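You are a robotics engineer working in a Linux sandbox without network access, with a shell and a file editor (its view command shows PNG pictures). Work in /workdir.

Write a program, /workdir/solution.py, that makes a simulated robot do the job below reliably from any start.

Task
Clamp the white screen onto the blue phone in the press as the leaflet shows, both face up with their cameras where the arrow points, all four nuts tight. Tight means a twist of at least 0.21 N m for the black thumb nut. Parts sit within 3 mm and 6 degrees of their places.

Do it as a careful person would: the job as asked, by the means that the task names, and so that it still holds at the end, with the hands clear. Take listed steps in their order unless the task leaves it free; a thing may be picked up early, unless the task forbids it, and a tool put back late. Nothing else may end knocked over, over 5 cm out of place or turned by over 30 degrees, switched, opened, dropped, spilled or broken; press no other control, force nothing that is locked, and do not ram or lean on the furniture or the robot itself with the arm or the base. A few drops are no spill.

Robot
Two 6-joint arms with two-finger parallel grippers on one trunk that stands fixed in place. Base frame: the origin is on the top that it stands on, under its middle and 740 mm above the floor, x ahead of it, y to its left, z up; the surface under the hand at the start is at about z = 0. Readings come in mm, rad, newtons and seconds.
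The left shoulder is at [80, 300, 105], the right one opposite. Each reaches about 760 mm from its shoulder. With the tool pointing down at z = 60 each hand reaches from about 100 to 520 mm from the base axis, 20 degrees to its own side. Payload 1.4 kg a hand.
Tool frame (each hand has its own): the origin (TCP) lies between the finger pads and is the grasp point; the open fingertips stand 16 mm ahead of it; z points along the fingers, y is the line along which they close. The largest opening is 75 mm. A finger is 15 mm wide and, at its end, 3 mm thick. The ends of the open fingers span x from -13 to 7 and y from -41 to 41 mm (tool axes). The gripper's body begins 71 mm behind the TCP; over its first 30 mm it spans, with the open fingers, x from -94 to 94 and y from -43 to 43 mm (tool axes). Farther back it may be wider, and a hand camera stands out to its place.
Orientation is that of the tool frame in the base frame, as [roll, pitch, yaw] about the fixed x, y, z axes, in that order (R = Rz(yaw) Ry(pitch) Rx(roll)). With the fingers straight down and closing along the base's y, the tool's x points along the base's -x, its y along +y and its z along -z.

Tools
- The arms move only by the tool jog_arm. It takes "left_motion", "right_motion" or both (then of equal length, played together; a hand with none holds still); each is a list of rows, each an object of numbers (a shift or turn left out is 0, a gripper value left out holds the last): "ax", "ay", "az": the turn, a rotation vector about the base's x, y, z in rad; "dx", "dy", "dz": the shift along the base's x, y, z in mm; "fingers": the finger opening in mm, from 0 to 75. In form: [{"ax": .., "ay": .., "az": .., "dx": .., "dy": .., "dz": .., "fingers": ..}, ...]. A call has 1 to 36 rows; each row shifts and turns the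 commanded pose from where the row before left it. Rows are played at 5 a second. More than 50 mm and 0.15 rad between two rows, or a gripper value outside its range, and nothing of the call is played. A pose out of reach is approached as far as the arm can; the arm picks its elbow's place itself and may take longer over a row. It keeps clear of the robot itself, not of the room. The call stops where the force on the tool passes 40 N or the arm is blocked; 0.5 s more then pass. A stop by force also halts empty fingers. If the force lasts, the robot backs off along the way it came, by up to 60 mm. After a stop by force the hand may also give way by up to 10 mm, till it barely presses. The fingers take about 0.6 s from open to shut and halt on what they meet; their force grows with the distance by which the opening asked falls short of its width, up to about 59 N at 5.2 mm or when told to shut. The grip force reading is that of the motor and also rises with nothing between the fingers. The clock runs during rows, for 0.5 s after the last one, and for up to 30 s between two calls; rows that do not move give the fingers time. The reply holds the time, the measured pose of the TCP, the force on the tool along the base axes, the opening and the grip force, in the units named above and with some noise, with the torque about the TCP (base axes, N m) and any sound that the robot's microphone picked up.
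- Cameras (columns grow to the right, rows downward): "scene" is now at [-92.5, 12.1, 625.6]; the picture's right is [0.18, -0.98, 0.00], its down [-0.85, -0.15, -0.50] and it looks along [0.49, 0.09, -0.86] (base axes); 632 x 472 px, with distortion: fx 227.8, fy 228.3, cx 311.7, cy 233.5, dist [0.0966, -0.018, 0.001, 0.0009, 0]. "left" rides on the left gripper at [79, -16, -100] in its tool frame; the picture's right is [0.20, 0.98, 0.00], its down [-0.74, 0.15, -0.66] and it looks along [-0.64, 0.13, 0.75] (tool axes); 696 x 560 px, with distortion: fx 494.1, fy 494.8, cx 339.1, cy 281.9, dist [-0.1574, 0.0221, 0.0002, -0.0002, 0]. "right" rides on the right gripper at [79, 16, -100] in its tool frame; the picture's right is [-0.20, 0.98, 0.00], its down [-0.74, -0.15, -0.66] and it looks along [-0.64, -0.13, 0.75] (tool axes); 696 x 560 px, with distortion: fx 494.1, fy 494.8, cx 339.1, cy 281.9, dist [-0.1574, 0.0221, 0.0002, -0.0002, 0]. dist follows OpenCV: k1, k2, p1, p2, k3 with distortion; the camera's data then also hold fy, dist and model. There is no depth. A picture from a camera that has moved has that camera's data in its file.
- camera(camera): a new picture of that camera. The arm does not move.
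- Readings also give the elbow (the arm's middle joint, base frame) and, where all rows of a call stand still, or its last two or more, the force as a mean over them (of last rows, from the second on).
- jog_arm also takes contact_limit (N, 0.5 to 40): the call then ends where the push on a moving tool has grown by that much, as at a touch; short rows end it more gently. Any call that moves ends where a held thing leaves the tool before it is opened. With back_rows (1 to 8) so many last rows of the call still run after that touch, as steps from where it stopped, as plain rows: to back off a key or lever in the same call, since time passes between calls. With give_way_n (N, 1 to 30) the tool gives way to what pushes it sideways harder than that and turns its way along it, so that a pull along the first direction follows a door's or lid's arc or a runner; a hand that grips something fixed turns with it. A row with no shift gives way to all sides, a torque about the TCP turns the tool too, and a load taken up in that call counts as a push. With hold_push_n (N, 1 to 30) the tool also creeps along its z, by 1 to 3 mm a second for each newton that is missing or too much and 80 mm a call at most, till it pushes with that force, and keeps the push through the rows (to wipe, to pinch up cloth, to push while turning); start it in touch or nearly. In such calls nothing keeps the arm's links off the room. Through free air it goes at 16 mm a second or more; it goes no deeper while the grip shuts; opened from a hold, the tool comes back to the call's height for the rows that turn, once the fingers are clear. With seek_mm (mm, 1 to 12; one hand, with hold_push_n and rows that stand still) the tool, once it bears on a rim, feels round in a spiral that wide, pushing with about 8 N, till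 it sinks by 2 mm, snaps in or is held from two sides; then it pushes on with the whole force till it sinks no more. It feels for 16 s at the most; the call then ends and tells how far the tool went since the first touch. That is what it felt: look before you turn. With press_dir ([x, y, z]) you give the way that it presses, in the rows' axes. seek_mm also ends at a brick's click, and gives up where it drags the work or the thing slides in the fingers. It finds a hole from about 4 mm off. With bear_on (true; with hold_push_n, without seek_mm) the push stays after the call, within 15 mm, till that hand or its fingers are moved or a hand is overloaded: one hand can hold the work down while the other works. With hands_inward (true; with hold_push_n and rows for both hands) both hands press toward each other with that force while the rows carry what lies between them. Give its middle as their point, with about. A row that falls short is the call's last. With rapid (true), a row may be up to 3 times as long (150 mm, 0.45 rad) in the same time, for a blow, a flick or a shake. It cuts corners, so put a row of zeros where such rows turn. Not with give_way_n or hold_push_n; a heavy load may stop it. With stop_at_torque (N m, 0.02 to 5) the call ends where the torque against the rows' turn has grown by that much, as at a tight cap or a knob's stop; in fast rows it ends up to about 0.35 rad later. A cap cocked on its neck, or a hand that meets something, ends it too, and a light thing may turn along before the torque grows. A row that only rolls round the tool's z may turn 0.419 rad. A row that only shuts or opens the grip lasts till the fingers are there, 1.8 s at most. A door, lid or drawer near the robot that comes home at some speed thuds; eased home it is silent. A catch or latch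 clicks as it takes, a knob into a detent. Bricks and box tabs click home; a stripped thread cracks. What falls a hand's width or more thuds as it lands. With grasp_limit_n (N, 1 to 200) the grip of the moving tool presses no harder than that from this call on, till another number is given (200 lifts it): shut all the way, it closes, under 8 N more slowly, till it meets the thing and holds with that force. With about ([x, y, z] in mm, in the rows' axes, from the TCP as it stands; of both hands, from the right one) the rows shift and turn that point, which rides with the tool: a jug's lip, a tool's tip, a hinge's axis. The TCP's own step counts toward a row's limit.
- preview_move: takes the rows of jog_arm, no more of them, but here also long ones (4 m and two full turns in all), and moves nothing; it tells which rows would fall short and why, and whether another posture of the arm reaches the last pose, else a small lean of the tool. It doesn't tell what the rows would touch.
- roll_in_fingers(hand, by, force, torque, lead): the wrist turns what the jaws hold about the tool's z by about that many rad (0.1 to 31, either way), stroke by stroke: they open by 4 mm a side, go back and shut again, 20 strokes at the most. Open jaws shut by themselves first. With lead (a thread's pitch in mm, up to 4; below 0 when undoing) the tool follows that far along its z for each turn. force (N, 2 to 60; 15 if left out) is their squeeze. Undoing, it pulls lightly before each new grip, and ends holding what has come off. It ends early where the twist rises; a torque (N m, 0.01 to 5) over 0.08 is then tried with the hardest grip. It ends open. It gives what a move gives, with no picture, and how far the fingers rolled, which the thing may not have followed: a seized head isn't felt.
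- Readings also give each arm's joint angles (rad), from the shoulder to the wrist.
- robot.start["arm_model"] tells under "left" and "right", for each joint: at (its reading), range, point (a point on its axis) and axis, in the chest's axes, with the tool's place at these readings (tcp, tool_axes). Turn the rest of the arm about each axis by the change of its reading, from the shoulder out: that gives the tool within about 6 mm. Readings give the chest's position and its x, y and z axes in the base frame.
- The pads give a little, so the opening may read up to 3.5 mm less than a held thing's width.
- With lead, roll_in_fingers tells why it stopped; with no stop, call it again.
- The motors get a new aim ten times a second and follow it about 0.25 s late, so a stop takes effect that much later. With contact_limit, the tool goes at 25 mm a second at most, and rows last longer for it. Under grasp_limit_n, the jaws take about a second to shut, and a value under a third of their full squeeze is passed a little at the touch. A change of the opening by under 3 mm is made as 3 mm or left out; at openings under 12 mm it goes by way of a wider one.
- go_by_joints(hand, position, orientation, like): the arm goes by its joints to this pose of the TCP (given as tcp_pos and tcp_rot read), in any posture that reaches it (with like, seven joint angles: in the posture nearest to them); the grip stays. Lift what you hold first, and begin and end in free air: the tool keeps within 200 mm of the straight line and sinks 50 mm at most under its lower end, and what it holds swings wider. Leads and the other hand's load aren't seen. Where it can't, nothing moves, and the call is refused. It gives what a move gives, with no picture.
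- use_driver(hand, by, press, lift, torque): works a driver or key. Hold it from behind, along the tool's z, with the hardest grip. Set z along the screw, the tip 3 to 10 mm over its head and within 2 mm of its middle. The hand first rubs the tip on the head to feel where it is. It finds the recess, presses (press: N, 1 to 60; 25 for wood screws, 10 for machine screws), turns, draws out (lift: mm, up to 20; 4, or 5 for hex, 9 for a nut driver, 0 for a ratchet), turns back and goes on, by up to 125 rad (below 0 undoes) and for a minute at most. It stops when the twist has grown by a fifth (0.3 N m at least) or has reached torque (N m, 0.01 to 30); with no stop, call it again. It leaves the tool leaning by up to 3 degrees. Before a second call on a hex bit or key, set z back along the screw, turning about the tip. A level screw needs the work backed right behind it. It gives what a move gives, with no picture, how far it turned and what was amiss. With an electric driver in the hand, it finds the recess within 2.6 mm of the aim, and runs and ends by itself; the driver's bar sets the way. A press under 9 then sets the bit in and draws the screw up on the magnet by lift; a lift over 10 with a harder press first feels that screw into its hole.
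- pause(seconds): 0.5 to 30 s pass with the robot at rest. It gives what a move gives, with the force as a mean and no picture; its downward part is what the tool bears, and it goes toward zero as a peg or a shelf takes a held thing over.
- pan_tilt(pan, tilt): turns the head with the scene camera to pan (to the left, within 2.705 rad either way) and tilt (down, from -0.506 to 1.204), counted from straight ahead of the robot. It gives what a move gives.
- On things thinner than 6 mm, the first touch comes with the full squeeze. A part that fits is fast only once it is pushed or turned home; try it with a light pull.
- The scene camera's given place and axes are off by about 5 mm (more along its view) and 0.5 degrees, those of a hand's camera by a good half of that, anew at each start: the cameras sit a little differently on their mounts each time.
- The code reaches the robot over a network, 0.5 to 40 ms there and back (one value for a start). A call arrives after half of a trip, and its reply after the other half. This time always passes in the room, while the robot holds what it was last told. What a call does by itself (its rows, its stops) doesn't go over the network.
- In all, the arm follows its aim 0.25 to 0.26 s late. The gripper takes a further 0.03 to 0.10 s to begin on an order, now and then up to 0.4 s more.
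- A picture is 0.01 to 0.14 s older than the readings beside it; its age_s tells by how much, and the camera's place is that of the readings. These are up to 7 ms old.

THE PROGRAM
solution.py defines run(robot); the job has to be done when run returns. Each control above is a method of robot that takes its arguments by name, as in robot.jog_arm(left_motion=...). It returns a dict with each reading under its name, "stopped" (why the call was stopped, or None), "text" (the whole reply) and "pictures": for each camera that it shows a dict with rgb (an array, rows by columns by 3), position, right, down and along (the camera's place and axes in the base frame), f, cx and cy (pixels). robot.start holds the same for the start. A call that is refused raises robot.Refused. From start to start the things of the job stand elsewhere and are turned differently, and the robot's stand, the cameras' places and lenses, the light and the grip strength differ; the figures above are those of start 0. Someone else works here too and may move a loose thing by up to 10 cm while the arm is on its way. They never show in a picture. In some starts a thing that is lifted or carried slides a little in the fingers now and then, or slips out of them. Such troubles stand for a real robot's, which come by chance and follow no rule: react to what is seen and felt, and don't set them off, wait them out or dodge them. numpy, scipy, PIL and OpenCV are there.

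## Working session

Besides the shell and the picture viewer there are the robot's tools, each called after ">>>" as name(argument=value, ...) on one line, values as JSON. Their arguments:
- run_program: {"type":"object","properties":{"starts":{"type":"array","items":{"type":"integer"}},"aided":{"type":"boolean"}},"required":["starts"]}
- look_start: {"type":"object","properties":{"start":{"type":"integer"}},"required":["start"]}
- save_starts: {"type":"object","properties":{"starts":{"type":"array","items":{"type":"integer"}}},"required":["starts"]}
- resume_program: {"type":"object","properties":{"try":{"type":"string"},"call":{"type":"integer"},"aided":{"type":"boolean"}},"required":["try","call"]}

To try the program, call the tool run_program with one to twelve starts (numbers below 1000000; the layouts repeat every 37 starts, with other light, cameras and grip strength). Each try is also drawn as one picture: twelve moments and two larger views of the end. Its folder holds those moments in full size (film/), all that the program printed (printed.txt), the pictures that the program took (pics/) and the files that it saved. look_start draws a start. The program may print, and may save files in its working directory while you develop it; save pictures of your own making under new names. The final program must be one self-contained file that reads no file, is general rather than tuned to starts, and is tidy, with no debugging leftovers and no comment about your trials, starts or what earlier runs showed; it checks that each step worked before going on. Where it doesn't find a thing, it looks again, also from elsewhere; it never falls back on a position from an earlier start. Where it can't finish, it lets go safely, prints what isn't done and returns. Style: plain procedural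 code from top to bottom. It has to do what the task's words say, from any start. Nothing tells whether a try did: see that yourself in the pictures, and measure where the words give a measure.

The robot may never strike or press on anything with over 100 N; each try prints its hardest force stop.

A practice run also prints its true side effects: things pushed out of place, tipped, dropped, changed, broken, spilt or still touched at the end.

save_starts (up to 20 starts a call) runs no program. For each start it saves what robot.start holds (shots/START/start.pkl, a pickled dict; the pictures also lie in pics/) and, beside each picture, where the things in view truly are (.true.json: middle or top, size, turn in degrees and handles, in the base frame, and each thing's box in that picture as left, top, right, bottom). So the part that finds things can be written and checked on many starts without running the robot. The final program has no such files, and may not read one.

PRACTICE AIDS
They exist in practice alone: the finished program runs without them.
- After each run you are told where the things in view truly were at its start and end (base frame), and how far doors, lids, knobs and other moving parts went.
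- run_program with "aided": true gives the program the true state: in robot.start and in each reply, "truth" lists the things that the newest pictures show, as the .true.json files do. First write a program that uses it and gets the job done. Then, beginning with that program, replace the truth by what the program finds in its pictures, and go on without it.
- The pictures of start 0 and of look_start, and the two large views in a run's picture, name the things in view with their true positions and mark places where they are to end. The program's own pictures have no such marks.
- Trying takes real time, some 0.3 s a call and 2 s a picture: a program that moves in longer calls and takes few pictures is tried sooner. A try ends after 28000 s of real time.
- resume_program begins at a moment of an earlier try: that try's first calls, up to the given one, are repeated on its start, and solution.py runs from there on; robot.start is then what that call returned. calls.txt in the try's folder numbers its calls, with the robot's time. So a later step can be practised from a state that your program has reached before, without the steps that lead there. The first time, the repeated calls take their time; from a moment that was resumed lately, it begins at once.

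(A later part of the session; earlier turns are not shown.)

View /workdir/v/s.png

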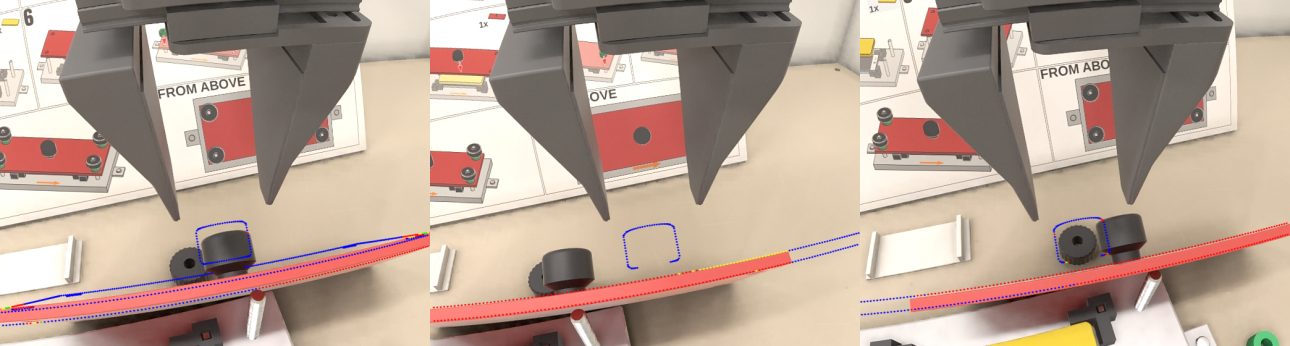

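```bash
cd /workdir && wc -l src/* && cat mk.sh && cat src/10_geom* src/15_arm* src/20_edges* src/25_hand*
```

```text
    91 src/10_geom.py
    72 src/15_arm.py
    82 src/20_edges.py
    41 src/25_hand.py
   107 src/27_parts.py
   163 src/30_fit.py
    86 src/35_colour.py
   131 src/40_calib.py
   171 src/45_room.py
   108 src/50_motion.py
   251 src/55_see.py
   182 src/58_survey.py
   274 src/60_plan.py
   263 src/65_handle.py
   128 src/70_screw.py
    87 src/80_main.py
  2237 total
#!/bin/bash
cat src/[0-9]*.py "$@" > solution.py; python3 -c "import ast;ast.parse(open('solution.py').read())" && wc -l solution.py
from itertools import compress

import cv2
import numpy as np
from numpy.linalg import inv
from scipy.optimize import linear_sum_assignment
from scipy.sparse.csgraph import dijkstra
from scipy.spatial.transform import Rotation

# ---------------------------------------------------------------- geometry (mm, rad; poses are 4 x 4)

UP = np.array([0.0, 0.0, 1.0])


def unit(v):
    v = np.asarray(v, float)
    return v / (np.linalg.norm(v, axis=-1, keepdims=True) + 1e-12)


def turn(v):
    return cv2.Rodrigues(np.asarray(v, float))[0]


def turn_of(R):
    return Rotation.from_matrix(R).as_rotvec()


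def pose(p=(0, 0, 0), R=None):
    T = np.eye(4)
    T[:3, 3] = p
    if R is not None:
        T[:3, :3] = R
    return T


def flat(x, y, z=0.0, yaw=0.0):
    return pose((x, y, z), turn([0, 0, yaw]))


def apply(T, X):
    return np.asarray(X, float) @ T[:3, :3].T + T[:3, 3]


def step_of(T):
    return np.r_[T[:3, 3], turn_of(T[:3, :3])]


def stepped(d):
    return pose(d[:3], turn(d[3:]))


def yaw_of(T):
    return np.arctan2(T[1, 0], T[0, 0])


def tilt_of(T):
    return np.arccos(np.clip(T[2, 2], -1, 1))


def wrap(a):
    return (a + np.pi) % (2 * np.pi) - np.pi


def gap_between(A, B):
    d = step_of(inv(A) @ B)
    return np.linalg.norm(d[:3]), np.linalg.norm(d[3:])


def lifted(T, dz):
    return pose((0, 0, dz)) @ T


def rect(x0, x1, y0, y1):
    return np.array([[x0, y0], [x1, y0], [x1, y1], [x0, y1]], float)


def circle(r, x=0.0, y=0.0, n=32):
    a = np.arange(n) * 2 * np.pi / n
    return np.c_[x + r * np.cos(a), y + r * np.sin(a)]


def rounded(a, b, r):
    t = np.linspace(0, np.pi / 2, 4)
    corners = [(a - r, b - r), (r - a, b - r), (r - a, r - b), (a - r, r - b)]
    return np.vstack([np.c_[x + r * np.cos(t + k * np.pi / 2), y + r * np.sin(t + k * np.pi / 2)]
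                      for k, (x, y) in enumerate(corners)])


def at_height(poly, z):
    return np.c_[poly, np.full(len(poly), float(z))]


# ---------------------------------------------------------------- the arms

HANDS = ("left", "right")
JOINTS = [0, 1, 3, 4, 5, 6]
DOWN = np.diag([-1.0, 1.0, -1.0])


def arm_of(start, hand):
    """The arm's joints, and the measures of its upper arm, forearm and wrist."""
    model = start["arm_model"][hand]
    at, axis = np.array(model["at"])[JOINTS], unit(np.array(model["axis"])[JOINTS])
    point = np.array(model["point"])[JOINTS] + np.round(start["chest position"])
    tool = pose(model["tcp"] + np.round(start["chest position"]),
                Rotation.from_matrix(np.array(model["tool_axes"]).T).as_matrix())
    wrist = point[5] + axis[5] * ((point[4] - point[5]) @ axis[5])
    links = np.diff([*point[1:4], wrist], axis=0)
    out = np.cross(axis[1], UP)
    foot = np.r_[point[0, :2], point[1, 2]]
    return dict(limits=np.array(model["range"])[JOINTS], side=-np.sign(axis[0, 2]), wrist=apply(inv(tool), wrist),
                shoulder=(foot, (point[1] - foot) @ out), lengths=np.linalg.norm(links, axis=1),
                bend=wrap(np.arctan2(links @ out, links @ UP) - np.cumsum(at[1:4])))


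def arm_at(arm, q):
    """For joint angles: the tool's pose, and the points of shoulder, elbow, wrist bend and wrist."""
    q = np.asarray(q, float)[..., None]
    heading = -arm["side"] * q[..., 0, :]
    out = np.cos(heading) * (1, 0, 0) + np.sin(heading) * (0, 1, 0)
    across = np.cross(UP, out)
    angles = np.cumsum(q[..., 1:4, :], -2) + arm["bend"][:, None]
    links = np.sin(angles) * out[..., None, :] + np.cos(angles) * UP
    shoulder = (arm["shoulder"][0] + out * arm["shoulder"][1])[..., None, :]
    points = np.cumsum(np.concatenate([shoulder, links * arm["lengths"][:, None]], -2), -2)
    z = np.sin(q[..., 4, :]) * links[..., 2, :] - arm["side"] * np.cos(q[..., 4, :]) * across
    pivot, roll = np.cross(links[..., 2, :], across), -arm["side"] * q[..., 5, :]
    x = np.sin(roll) * np.cross(pivot, z) - np.cos(roll) * pivot
    T = np.zeros(q.shape[:-2] + (4, 4))
    T[..., :3, :3], T[..., 3, 3] = np.stack([x, np.cross(z, x), z], -1), 1
    T[..., :3, 3] = points[..., 3, :] - T[..., :3, :3] @ arm["wrist"]
    return T, points


def tool_at(arm, q):
    return arm_at(arm, q)[0]


def joints_for(arm, T):
    """The joint angles for tool poses; a pose out of reach gives a stretched arm."""
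    R = T[..., :3, :3]
    wrist = T[..., :3, 3] + R @ arm["wrist"]
    out = unit((wrist - arm["shoulder"][0]) * (1, 1, 0))
    across, along = np.cross(UP, out), R[..., 2]
    sideways = (along * across).sum(-1)
    last = unit(along - across * sideways[..., None])
    a, b, c = arm["lengths"]
    span = wrist - c * last - arm["shoulder"][0] - out * arm["shoulder"][1]
    d = np.linalg.norm(span, axis=-1)
    lean = np.arctan2((span * out).sum(-1), span[..., 2])
    upper = lean - np.arccos(np.clip((a * a + d * d - b * b) / (2 * a * d), -1, 1))
    fore = lean + np.arccos(np.clip((b * b + d * d - a * a) / (2 * b * d), -1, 1))
    hand = np.arctan2((last * out).sum(-1), last[..., 2]) % (2 * np.pi)
    sums = np.stack([upper, fore, hand], -1) - arm["bend"]
    pivot = np.cross(last, across)
    roll = np.arctan2((R[..., 1] * pivot).sum(-1), -(R[..., 0] * pivot).sum(-1))
    return np.stack([-arm["side"] * np.arctan2(out[..., 1], out[..., 0]), *np.moveaxis(np.diff(sums, prepend=0), -1, 0),
                     np.arccos(-arm["side"] * sideways), -arm["side"] * roll], -1)


def aimed(yaw, lean=0.0, towards=0.0):
    """The tool pointing down with its camera side opposite yaw, leant so that its fingers point towards a heading."""
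    return turn(lean * np.array([np.sin(towards), -np.cos(towards), 0])) @ turn([0, 0, yaw]) @ DOWN
# ---------------------------------------------------------------- edge models
# An edge is a row: start, end, the normals of its two faces, the way out of the shape, the mix of red, green
# and blue in which the shape stands out (zeros: any), and its weight where both faces are seen.

ANY = (0, 0, 0)
DARK = (-0.58, -0.58, -0.58)
LIGHT = (0.58, 0.58, 0.58)
RED = (0.82, -0.41, -0.41)
ORANGE = (0.7, 0, -0.7)
GREEN = (-0.85, 0.45, -0.25)
YELLOW = (0.41, 0.41, -0.82)
BLUE = (-0.7, 0, 0.7)


def drawn(poly, z, colour, hole=False):
    """The outline of a flat mark; poly runs counterclockwise."""
    a = at_height(poly, z)
    b = np.roll(a, -1, 0)
    out = unit(np.cross(b - a, UP)) * (-1 if hole else 1)
    return [np.r_[p, q, UP, UP, o, colour, -1] for p, q, o in zip(a, b, out)], []


def loft(rings, colour, crease=0.5, smooth=False, solid=True):
    """A body through rings (polygon, height), from the bottom up."""
    rings = [at_height(p, z) for p, z in rings]
    n = len(rings[0])
    sides = [unit(np.cross(np.roll(a, -1, 0) - a, b - a)) for a, b in zip(rings, rings[1:])]
    faces = [np.tile(-UP, (n, 1))] + sides + [np.tile(UP, (n, 1))]
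    edges = []
    for k, ring in enumerate(rings):
        for i in range(n):
            f, g = faces[k][i], faces[k + 1][i]
            edges.append(np.r_[ring[i], ring[(i + 1) % n], f, g, unit(f + g), colour, crease])
            if k < len(sides):
                f, g = sides[k][i - 1], sides[k][i]
                edges.append(np.r_[ring[i], rings[k + 1][i], f, g, unit(f + g), colour, 0 if smooth else crease])
    planes = [np.r_[-UP, rings[0][0, 2]], np.r_[UP, -rings[-1][0, 2]]]
    planes += [np.r_[f, -f @ p] for ring, side in zip(rings, sides) for p, f in zip(ring, side)]
    return edges, [np.array(planes)] if solid else []


def block(poly, z0, z1, colour, **kind):
    return loft([(poly, z0), (poly, z1)], colour, **kind)


def only_hiding(piece):
    return [], piece[1]


def sample_count(length, spacing):
    return np.maximum(1, np.round(length / spacing)).astype(int)


def shifted(piece, T):
    R = T[:3, :3]
    edges = [np.r_[apply(T, e[:6].reshape(2, 3)).ravel(), (e[6:15].reshape(3, 3) @ R.T).ravel(), e[15:]] for e in piece[0]]
    return edges, [planes @ inv(T) for planes in piece[1]]


def make_model(pieces, spacing, one_colour=False):
    """Points along the edges of the pieces, and the convex bodies that may hide them."""
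    E = np.array([e for piece in pieces for e in piece[0]])
    length = np.linalg.norm(E[:, 3:6] - E[:, :3], axis=1)
    count = sample_count(length, spacing)
    index = np.repeat(np.arange(len(E)), count)
    t = np.concatenate([(np.arange(c) + 0.5) / c for c in count])[:, None]
    E = E[index]
    return dict(X=E[:, :3] * (1 - t) + E[:, 3:6] * t, along=unit(E[:, 3:6] - E[:, :3]), f=E[:, 6:9], g=E[:, 9:12],
                out=E[:, 12:15], colour=E[:, 15:18], crease=E[:, 18], span=(length / count)[index],
                bodies=[b for piece in pieces for b in piece[1]], one_colour=one_colour)


def joined(models):
    """One model made of several, each at its pose."""
    whole = {key: np.concatenate([model[key] for model, _ in models]) for key in ("colour", "crease", "span")}
    whole.update({key: np.vstack([model[key] @ T[:3, :3].T for model, T in models]) for key in ("along", "f", "g", "out")})
    return dict(whole, X=np.vstack([apply(T, model["X"]) for model, T in models]), one_colour=False,
                bodies=[planes @ inv(T) for model, T in models for planes in model["bodies"]])


def narrowed(model, factor):
    return dict(model, X=model["X"] * (1, factor, 1), bodies=[planes / (1, factor, 1, 1) for planes in model["bodies"]])
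# ---------------------------------------------------------------- the gripper (tool frame)

# Sections of a finger: z, back x, front x, and its inner and outer face, counted from the opening.
FINGER = [(-66, -72, 7, 3.3, 26), (-53, -67.6, 5.8, 3.55, 25.2), (-10.8, -29.9, 5.8, 0.87, 7.6),
          (16.1, -6.6, 5.8, 0.03, 2.8)]


def finger_rings(gap, side):
    return [(rect(back, front, *sorted((side * (gap / 2 + a), side * (gap / 2 + b)))), z)
            for z, back, front, a, b in FINGER]


def finger_model(gap):
    pieces = []
    for side in (1, -1):
        rings = finger_rings(gap, side)
        pieces.append(loft(rings[1:], DARK, crease=0, solid=False))
        pieces += [only_hiding(loft(rings[k:k + 2], DARK)) for k in range(3)]
    return make_model(pieces, 1.0)


def free_of_gripper(view, mount, gap):
    free = np.ones(view["img"].shape[:2], np.uint8)
    for side in (1, -1):
        rings = [at_height(*ring) for ring in finger_rings(gap, side)]
        for a, b in zip(rings, rings[1:]):
            X = np.vstack([a + (b - a) * t for t in np.linspace(0, 1, 4)])
            for k in range(0, 12, 4):
                hull = cv2.convexHull(np.round(project(view, apply(inv(mount), X[k:k + 8]))).astype(np.int32))
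                cv2.fillConvexPoly(free, hull, 0)
    rail = project(view, apply(inv(mount), [(7, y, -58) for y in np.linspace(-75, 75, 9)]))
    cv2.fillPoly(free, [np.round(np.vstack([rail, rail[::-1] + (0, 600)])).astype(np.int32)], 0)
    return cv2.erode(free, np.ones((3, 3), np.uint8))


def nominal_mount(hand):
    s = 1 if hand == "left" else -1
    right, along = unit([0.203 * s, 0.979, 0]), unit([-0.643, 0.133 * s, 0.754])
    right = unit(right - along * (right @ along))
    return pose((78.7, -16.45 * s, -99.4), np.c_[right, np.cross(along, right), along])
```

```bash
cd /workdir && cat src/27_parts* src/30_fit* src/35_colour*
```

```text
# ---------------------------------------------------------------- the parts (own frames: on their foot, z up)

SLAB_TOP, PIN_TOP, POST_TOP, PLATE_TOP = 14.0, 26.0, 68.0, 6.0
CORNERS = [(1, 1), (1, -1), (-1, -1), (-1, 1)]
POSTS = np.array(CORNERS) * (98.0, 35.0)
PINS = np.array(CORNERS) * (70.5, 37.0)
STANDS, STAND = [flat(-60, 125), flat(-220, 110)], ((-45, -20, 0), (45, 20, 11))  # of screen and phone, by the press


def arrow(tail, head, tip, shaft, wide, y):
    return np.array([[tail, -shaft], [head, -shaft], [head, -wide], [tip, 0], [head, wide], [head, shaft],
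                     [tail, shaft]]) + (0, y)


def press_model():
    """x runs along the arrow."""
    slab = rect(-119.9, 119.9, -59.9, 59.9)
    pieces = [loft([(slab, 0), (slab, 12.6), (rect(-118.5, 118.5, -58.5, 58.5), SLAB_TOP)], ANY, crease=0),
              drawn(arrow(-40, 17.8, 40, 6.05, 15, 0), SLAB_TOP, ORANGE),
              drawn(arrow(-25, 11, 25, 2.4, 6, -52), SLAB_TOP, ORANGE)]
    pieces += [only_hiding(block(rect(*ends, -12, 12), 0, 5, ANY)) for ends in ((-143, -120), (120, 143))]
    for post, pin in zip(POSTS, PINS):
        rod, square = circle(3.9, *post, 24), rect(-3, 3, -3, 3) + pin
        pieces.append(loft([(rod, SLAB_TOP), (rod, 66.5), (circle(3.1, *post, 24), POST_TOP)], ANY, crease=0, smooth=True))
        pieces.append(loft([(square, SLAB_TOP), (square, 24.2), (rect(-1.7, 1.7, -1.7, 1.7) + pin, PIN_TOP)], ANY))
    return make_model(pieces, 1.5)


def phone_model():
    """x runs towards the camera."""
    marks = [(rounded(60.1, 26.6, 4.5), LIGHT), (rect(-45.3, 15.1, -21.2, 21.2), DARK),
             (rect(20.2, 47.8, -21.2, 21.2), DARK), (rect(23.7, 36.6, -3.15, 16.8), LIGHT),
             (rect(25, 44.2, -14.3, -8), LIGHT), (rect(-56.8, -49.3, -14.7, 14.7), DARK),
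             (circle(1, n=12) * (3.8, 4.7) + (54.8, 0), DARK)]
    body = only_hiding(block(rounded(63, 29.5, 4), 0, 8, ANY))
    return make_model([body] + [drawn(poly, 8, colour) for poly, colour in marks], 1.5)


def screen_model():
    """x runs towards the camera."""
    marks = [rect(-52.2, 48.5, -26.45, 26.45), circle(3.1, 56.05, 0, 12), rect(55, 56.8, 8.4, 19.9)]
    return make_model([block(rounded(63, 29.55, 4), 0.4, 2, LIGHT, crease=0)] + [drawn(m, 2, DARK) for m in marks], 1.5)


def pad_model():
    return make_model([block(rounded(62, 28.4, 4), 0.8, 10, YELLOW, smooth=True)], 1.5)


def plate_model():
    knob = [(circle(13.4), 14), (circle(14.65), 15.2), (circle(14.65), 32.4), (circle(13.4), 33.6)]
    pieces = [block(rect(-112, 112, -48, 48), 0.8, PLATE_TOP, RED, crease=0.3), loft(knob, DARK, crease=0, smooth=True),
              only_hiding(block(circle(9), PLATE_TOP, 14, DARK))]
    return make_model(pieces + [drawn(circle(4.6, *post, 12), PLATE_TOP, DARK) for post in POSTS], 1.5)


def stop_model():
    """The origin is under the hole; the arms run along -x and -y."""
    arm = [(rect(-21, -6, -7, 3), 0), (rect(-21, -6, -7, 3), 11.2), (rect(-21, -6, -4.8, 3), 14)]
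    return make_model([block(rect(-7, 8, -7, 8), 0, 14, DARK, crease=0), drawn(rect(-3.15, 3.15, -3.15, 3.15), 14, DARK),
                       loft(arm, DARK, crease=0), loft([(p[::-1, ::-1], z) for p, z in arm], DARK, crease=0)], 1.0, True)


def turned_over(height):
    return pose((0, 0, height), DOWN)


STOP_TURNED_OVER = turned_over(14) @ flat(0, 0, 0, np.pi / 2)  # the same outline, but for the chamfers


def spring_model():
    hole = drawn(circle(4.3, n=16), 12, DARK)
    return make_model([block(circle(9.47), 0, 12, GREEN, crease=0.3, smooth=True), hole, shifted(hole, turned_over(12))], 1.0)


def nut_model():
    rings = [(circle(13.65), 0), (circle(14.75), 1.1), (circle(14.75), 11.9), (circle(13.65), 13)]
    hole = drawn(circle(4.1, n=16), 13, DARK)
    return make_model([loft(rings, DARK, crease=0, smooth=True), hole, shifted(hole, turned_over(13))], 1.0)


LEAFLET_FACE = pose((0, -96, 2), turn([np.radians(62), 0, 0]))


def leaflet_model():
    pictures = [rect(34, 166, 15, 74), np.array([[-89, 141], [-22, 123], [-9, 141], [-76, 158]]),
                np.array([[-155, 59], [-60, 28], [-45, 56], [-135, 78]])]
    pieces = [block(rect(-210, 210, 0, 298), -2, 0, LIGHT, crease=0)] + [drawn(p, 0, (0, -0.7, -0.7)) for p in pictures]
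    return make_model([shifted(piece, LEAFLET_FACE) for piece in pieces], 4)


def part_kind(model, low, high, count, width, squeeze, **more):
    """A kind of part: its box, how many there are, its width in the fingers and the force that holds it."""
    return dict(model=model, low=np.array(low, float), high=np.array(high, float), count=count, width=width,
                squeeze=squeeze, **more)


PRESS, LEAFLET = press_model(), leaflet_model()
KINDS = {"stop": part_kind(stop_model(), (-21, -21, 0), (8, 8, 14), 4, 29, 30, colour="dark"),
         "phone": part_kind(phone_model(), (-63, -29.5, 0), (63, 29.5, 8), 1, 59, 25, colour="dark"),
         "screen": part_kind(screen_model(), (-63, -29.5, 0), (63, 29.5, 2), 1, 59, 15, colour="dark"),
         "pad": part_kind(pad_model(), (-62, -28.5, 0), (62, 28.5, 10), 1, 57, 5, colour="yellow"),
         "plate": part_kind(plate_model(), (-112, -48, 0), (112, 48, PLATE_TOP), 1, 29.5, 45, colour="red"),
         "spring": part_kind(spring_model(), (-9.5, -9.5, 0), (9.5, 9.5, 12), 4, 19, 5, colour="green"),
         "nut": part_kind(nut_model(), (-15, -15, 0), (15, 15, 13), 4, 30, 25, colour="dark")}
ROUND = ("spring", "nut")
SMALL = ("stop", "spring", "nut")
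SOFT = {"spring": 1.7, "pad": 0.4}  # by how much it stays wider than the opening that holds it
# ---------------------------------------------------------------- fitting models to pictures
# A view is a dict: img, the lens, cam (the camera's pose) and free (the pixels that the gripper leaves free).


def project(view, X):
    z = np.maximum(X[..., 2], 1.0)
    x, y = X[..., 0] / z, X[..., 1] / z
    k1, k2, p1, p2 = view["dist"][:4]
    r2 = np.minimum(x * x + y * y, 4.0)
    k = 1 + k1 * r2 + k2 * r2 * r2
    return np.stack([view["f"] * (x * k + 2 * p1 * x * y + p2 * (r2 + 2 * x * x)) + view["cx"],
                     view["fy"] * (y * k + p1 * (r2 + 2 * y * y) + 2 * p2 * x * y) + view["cy"]], -1)


def pixels_of(view, X):
    return project(view, apply(inv(view["cam"]), X))


def rays_of(view, uv):
    K = np.array([[view["f"], 0, view["cx"]], [0, view["fy"], view["cy"]], [0, 0, 1]])
    stop = (cv2.TERM_CRITERIA_COUNT, 20, 0)
    xy = cv2.undistortPointsIter(np.asarray(uv, float).reshape(-1, 1, 2), K, view["dist"], None, None, stop)
    return unit(np.c_[xy.reshape(-1, 2), np.ones(len(xy))]) @ view["cam"][:3, :3].T


def on_level(view, uv, z):
    """Where the rays through these pixels meet the height z."""
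    d, eye = rays_of(view, uv), view["cam"][:3, 3]
    return eye + d * ((z - eye[2]) / np.minimum(d[:, 2], -1e-3))[:, None]


def mask_at(mask, uv):
    u, v = np.round(uv[..., 0]).astype(int), np.round(uv[..., 1]).astype(int)
    inside = (u >= 2) & (v >= 2) & (u < mask.shape[1] - 2) & (v < mask.shape[0] - 2)
    return inside & (mask[np.where(inside, v, 0), np.where(inside, u, 0)] > 0)


def hidden_by(bodies, X, eye):
    """Which of the points lie behind one of the convex bodies."""
    hidden = np.zeros(len(X), bool)
    for planes in bodies:
        a, b = X @ planes[:, :3].T + planes[:, 3], planes[:, :3] @ eye + planes[:, 3]
        t = a / np.where(np.abs(a - b) < 1e-9, 1e-9, a - b)
        enter = np.where((a > 0) & (b <= 0), t, 0).max(1)
        leave = np.where((a <= 0) & (b > 0), t, 1).min(1)
        hidden |= (enter < leave) & ~((a > 0) & (b > 0)).any(1)
    return hidden


def visible_edges(view, model, T, others=()):
    """The model's points in sight at pose T: index, pixel, outward normal in the picture, colour and weight."""
    C = inv(view["cam"]) @ T
    eye = inv(C)[:3, 3]
    to_eye = unit(eye - model["X"])
    f, g = (model["f"] * to_eye).sum(1) > 0, (model["g"] * to_eye).sum(1) > 0
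    fold = f & g & (model["crease"] > 0)
    i = np.flatnonzero((f != g) | fold | (f & (model["crease"] < 0)))
    X = apply(C, model["X"][i])
    uv = project(view, X)
    keep = (X[:, 2] > 20) & mask_at(view["free"], uv)
    i, X, uv = i[keep], X[keep], uv[keep]
    near = model["X"][i] + 0.15 * model["out"][i] + 0.3 * to_eye[i]
    beyond = near - to_eye[i] * (60 * model["one_colour"] * (f != g)[i])[:, None]
    keep = ~hidden_by(model["bodies"], beyond, eye)
    for other, S in others:
        rel = inv(S) @ T
        keep &= ~hidden_by(other["bodies"], apply(rel, near), apply(rel, eye))
    i, X, uv = i[keep], X[keep], uv[keep]
    tangent = (project(view, X + 0.1 * model["along"][i] @ C[:3, :3].T) - uv) / 0.1
    normal = unit(tangent[:, ::-1] * (1, -1))
    outward = project(view, X + 0.1 * model["out"][i] @ C[:3, :3].T) - uv
    normal *= np.where((normal * outward).sum(1) < 0, -1, 1)[:, None]
    weight = np.minimum(np.linalg.norm(tangent, axis=1) * model["span"][i] / 4, 2)
    weight *= np.where(fold[i], model["crease"][i], 1)
    return i, uv, normal, model["colour"][i] * ~fold[i, None], weight


def edge_strength(view, uv, normal, colour, reach):
    """For each point, how strongly an edge shows at each pixel from -reach to reach along its normal."""
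    s = np.arange(-reach - 2, reach + 3, dtype=np.float32)
    line = uv[:, None] + s[:, None] * normal[:, None]
    side = (normal[:, ::-1] * (1, -1))[:, None]
    profile = 0
    for k in (-1.2, 0, 1.2):
        at = (line + k * side).astype(np.float32)
        profile = profile + cv2.remap(view["img"], at, None, cv2.INTER_LINEAR, borderMode=cv2.BORDER_REPLICATE) / 3
    slope = (profile[:, :-2] - profile[:, 2:]) / (profile[:, 1:-1].mean(2, keepdims=True) * 0.15 + 100) * 115
    signed = (slope * colour[:, None]).sum(2)
    strength = np.where(colour.any(1)[:, None], signed, np.linalg.norm(slope, axis=2))
    return strength * mask_at(view["free"], line[:, 1:-1])


def find_edges(view, uv, normal, colour, reach):
    """The offset of the likeliest edge along each normal, and how far it can be trusted (0 to 1)."""
    g = edge_strength(view, uv, normal, colour, reach)
    a, b, c = g[:, :-2], g[:, 1:-1], g[:, 2:]
    s = np.arange(-reach, reach + 1)
    peak = (b >= a) & (b > c) & (a != 0) & (c != 0)
    k = np.argmax(np.where(peak, b, 0) * np.exp(-0.7 * (s / reach) ** 2), 1)
    rows = np.arange(len(uv))
    a, b, c, peak = a[rows, k], b[rows, k], c[rows, k], peak[rows, k]
    offset = s[k] + 0.5 * (a - c) / np.minimum(a - 2 * b + c, -1e-6)
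    return np.where(peak, offset, 0), peak * np.clip((b - 4) / 14, 0, 1)


def edge_rows(view, C, X, normal):
    """How far each edge point moves along its normal for a small step of the model in its own frame."""
    Xc = apply(C, X)
    uv = project(view, Xc)
    J = np.stack([((project(view, Xc + 0.01 * C[:3, k]) - uv) * normal).sum(1) / 0.01 for k in range(3)], 1)
    return np.c_[J, np.cross(X, J)]


def spread(*sigma):
    """The information of a pose that is known to so many mm (three) and degrees (three)."""
    return np.diag(1 / np.r_[sigma[:3], np.radians(sigma[3:])] ** 2)


def fit(view, model, T, prior, reaches=(8, 5, 3, 3), others=(), mean=None):
    """Draws the pose T to the picture's edges; prior is the information that ties it to mean (or to T)."""
    mean = T if mean is None else mean
    result = dict(T=T, info=np.zeros((6, 6)), match=0.0, length=0.0)
    for reach in reaches:
        i, uv, normal, colour, weight = visible_edges(view, model, T, others)
        if len(i) < 8:
            break
        offset, trust = find_edges(view, uv, normal, colour, reach)
        J = edge_rows(view, inv(view["cam"]) @ T, model["X"][i], normal)
        off_mean = step_of(inv(T) @ mean)
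        d = np.zeros(6)
        for scale in np.geomspace(reach, max(0.5, reach / 6), 6):
            w = weight * trust / (1 + ((offset - J @ d) / scale) ** 2) ** 2
            info = J.T @ (J * w[:, None])
            d = np.linalg.solve(info + prior, J.T @ (w * offset) + prior @ off_mean)
        T = T @ stepped(d)
        hit = weight * trust * (np.abs(offset - J @ d) < np.maximum(1, 0.4 * np.linalg.norm(J[:, :3], axis=1)))
        result = dict(T=T, info=info, match=hit.sum() / weight.sum(), length=4 * hit.sum())
    return result


def slid_to_edges(view, model, T, shift, others=()):
    """Slides the model over the picture by up to shift pixels; gives how well it lies at best, and its pose."""
    i, uv, normal, colour, weight = visible_edges(view, model, T, others)
    if len(i) < 8:
        return 0.0, T
    if "slopes" not in view:
        soft = cv2.GaussianBlur(view["img"], (0, 0), 1.4)
        view["slopes"] = [cv2.Sobel(soft, -1, *d) / 4 * (view["free"][..., None] > 0) for d in ((1, 0), (0, 1))]
    k = slice(None, None, 1 + len(i) // 250)
    uv, normal, colour, weight = uv[k], normal[k], colour[k], weight[k]
    steps = np.arange(-shift, shift + 1, 2 if shift < 30 else 3)
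    grid = np.stack(np.meshgrid(steps, steps), -1).reshape(-1, 2)
    at = (uv[:, None] + grid).astype(np.float32)
    gx, gy = [cv2.remap(g, at, None, cv2.INTER_NEAREST) for g in view["slopes"]]
    slope = -gx * normal[:, None, :1] - gy * normal[:, None, 1:]
    signed = np.einsum("nkc,nc->nk", slope, colour)
    strength = np.where(colour.any(1)[:, None], signed, np.linalg.norm(slope, axis=2))
    score = weight @ np.clip(strength / 20, -0.3, 1) / weight.sum()
    best = np.argmax(score * (1 - 0.1 * (grid ** 2).sum(1) / max(shift, 1) ** 2))
    distance = np.linalg.norm(apply(T, model["X"][i]).mean(0) - view["cam"][:3, 3])
    before, after = rays_of(view, [uv.mean(0), uv.mean(0) + grid[best]])
    return score[best], pose((after - before) * distance) @ T

# ---------------------------------------------------------------- colours (the table top is scaled to a grey of 150)


def coloured(view, name):
    r, g, b = np.moveaxis(view["img"] + 4, 2, 0)
    if name == "dark":
        light = (r + g + b) / 3
        size = 2 * int(view["f"] ** 2 / 5000 + 4) + 1
        around = cv2.morphologyEx(light * view["free"], cv2.MORPH_CLOSE, np.ones((size, size), np.uint8))
        mask = (light < np.clip(0.55 * around, 45, 85)) & (r < 1.35 * g) & (g < 1.35 * r + 3)
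    else:
        mask = {"green": (g > 1.45 * r) & (g > 1.1 * b) & (g > 28), "red": (r > 1.9 * g) & (g < 1.5 * b) & (r > 45),
                "orange": (r > 1.2 * g) & (g > 1.2 * b), "yellow": (g > 1.28 * b) & (np.abs(r - g) < 0.3 * g) & (g > 70)}[name]
    return (mask * view["free"]).astype(np.uint8)


def blobs(view, mask, z, least, most):
    """Patches of a mask that cover so many square mm at the height z: their middle, area, long way and size."""
    count, labels, stats, _ = cv2.connectedComponentsWithStats(mask)
    found = []
    for k in range(1, count):
        if stats[k, 4] < 4:
            continue
        uv = np.argwhere(labels == k)[:, ::-1].astype(float)
        uv = uv[::1 + len(uv) // 3000]
        X, du, dv = [on_level(view, uv + d, z)[:, :2] for d in ((0, 0), (1, 0), (0, 1))]
        du, dv = du - X, dv - X
        cell = np.abs(du[:, 0] * dv[:, 1] - du[:, 1] * dv[:, 0]) + 1e-9
        area = cell.mean() * stats[k, 4]
        if least < area < most and np.abs(X).max() < 1200:
            middle = np.average(X, 0, cell)
            sizes, ways = np.linalg.eigh(np.cov(X.T, aweights=cell))
            found.append(dict(at=middle, area=area, yaw=np.arctan2(ways[1, 1], ways[0, 1]),
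                              size=np.sqrt(12 * np.maximum(sizes[::-1], 0)), pixel=uv.mean(0), points=X))
    return found


def table_colour(view):
    grid = [(x, y, 0) for x in range(90, 420, 10) for y in range(-230, 231, 10)]
    uv = pixels_of(view, grid)
    ahead = apply(inv(view["cam"]), grid)[:, 2] > 50
    u, v = np.round(uv[ahead & mask_at(view["free"], uv)]).astype(int).T
    colours = view["img"][v, u]
    colours = colours[colours.sum(1) > 0.6 * np.percentile(colours.sum(1), 80)]
    tint = colours / colours.sum(1, keepdims=True)
    crowd = (np.linalg.norm(tint[::5, None] - tint, axis=2) < 0.012)
    warm = np.argsort(tint[::5, 0] - tint[::5, 2]).argsort() / len(crowd)
    return np.median(colours[crowd[np.argmax(crowd.sum(1) * (0.2 + warm))]], 0)


def best_fit(view, model, guesses, prior, shift, reaches, others=(), keep=3, mean=None):
    """Tries the guessed poses and gives the fit that matches best."""
    slid = [(*slid_to_edges(view, model, T, shift, others), T) for T in guesses]
    slid.sort(key=lambda s: -s[0])
    fits = [fit(view, model, T, prior, reaches, others, guess if mean is None else mean) for _, T, guess in slid[:keep]]
    return max(fits, key=lambda f: f["match"], default=dict(T=None, match=0.0, length=0.0))


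def colours_at(view, X):
    """The picture's colours at those of the points that it shows."""
    uv = pixels_of(view, X)
    seen = mask_at(view["free"], uv) & (apply(inv(view["cam"]), X)[:, 2] > 20)
    u, v = np.round(uv[seen]).astype(int).T
    return view["img"][v, u], seen


def arrow_evidence(view, T):
    """Above zero where the arrows on the press lie as T has them, below where they lie the other way round."""
    marks = at_height([(x, y) for x in (20, 22, 24) for y in (-10, -9, 9, 10)] + [(x, -52) for x in range(-20, 21, 3)], SLAB_TOP)
    sides = [colours_at(view, apply(T @ flat(0, 0, 0, a), marks))[0] @ ORANGE for a in (0, np.pi)]
    return sides[0].mean() - sides[1].mean() if min(map(len, sides)) > 8 else 0.0


def find_press(view):
    guesses = [flat(*b["at"], 0, b["yaw"] + a) for b in blobs(view, coloured(view, "orange"), SLAB_TOP, 300, 2500)
               for a in (0, np.pi)]
    prior = spread(20, 20, 3, 0.5, 0.5, 10)
    found = best_fit(view, PRESS, guesses, prior, 4, (5, 4, 3, 2, 2), keep=4)
    if found["match"] > 0 and arrow_evidence(view, found["T"]) < 0:
        found = fit(view, PRESS, found["T"] @ flat(0, 0, 0, np.pi), prior, (3, 2, 2))
    return found


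def find_leaflet(view, press):
    guesses = [press @ flat(x, 282) for x in range(-180, 181, 30)]
    return best_fit(view, LEAFLET, guesses, spread(40, 15, 5, 0.7, 0.7, 4), 10, (6, 4, 3, 2, 2))
```

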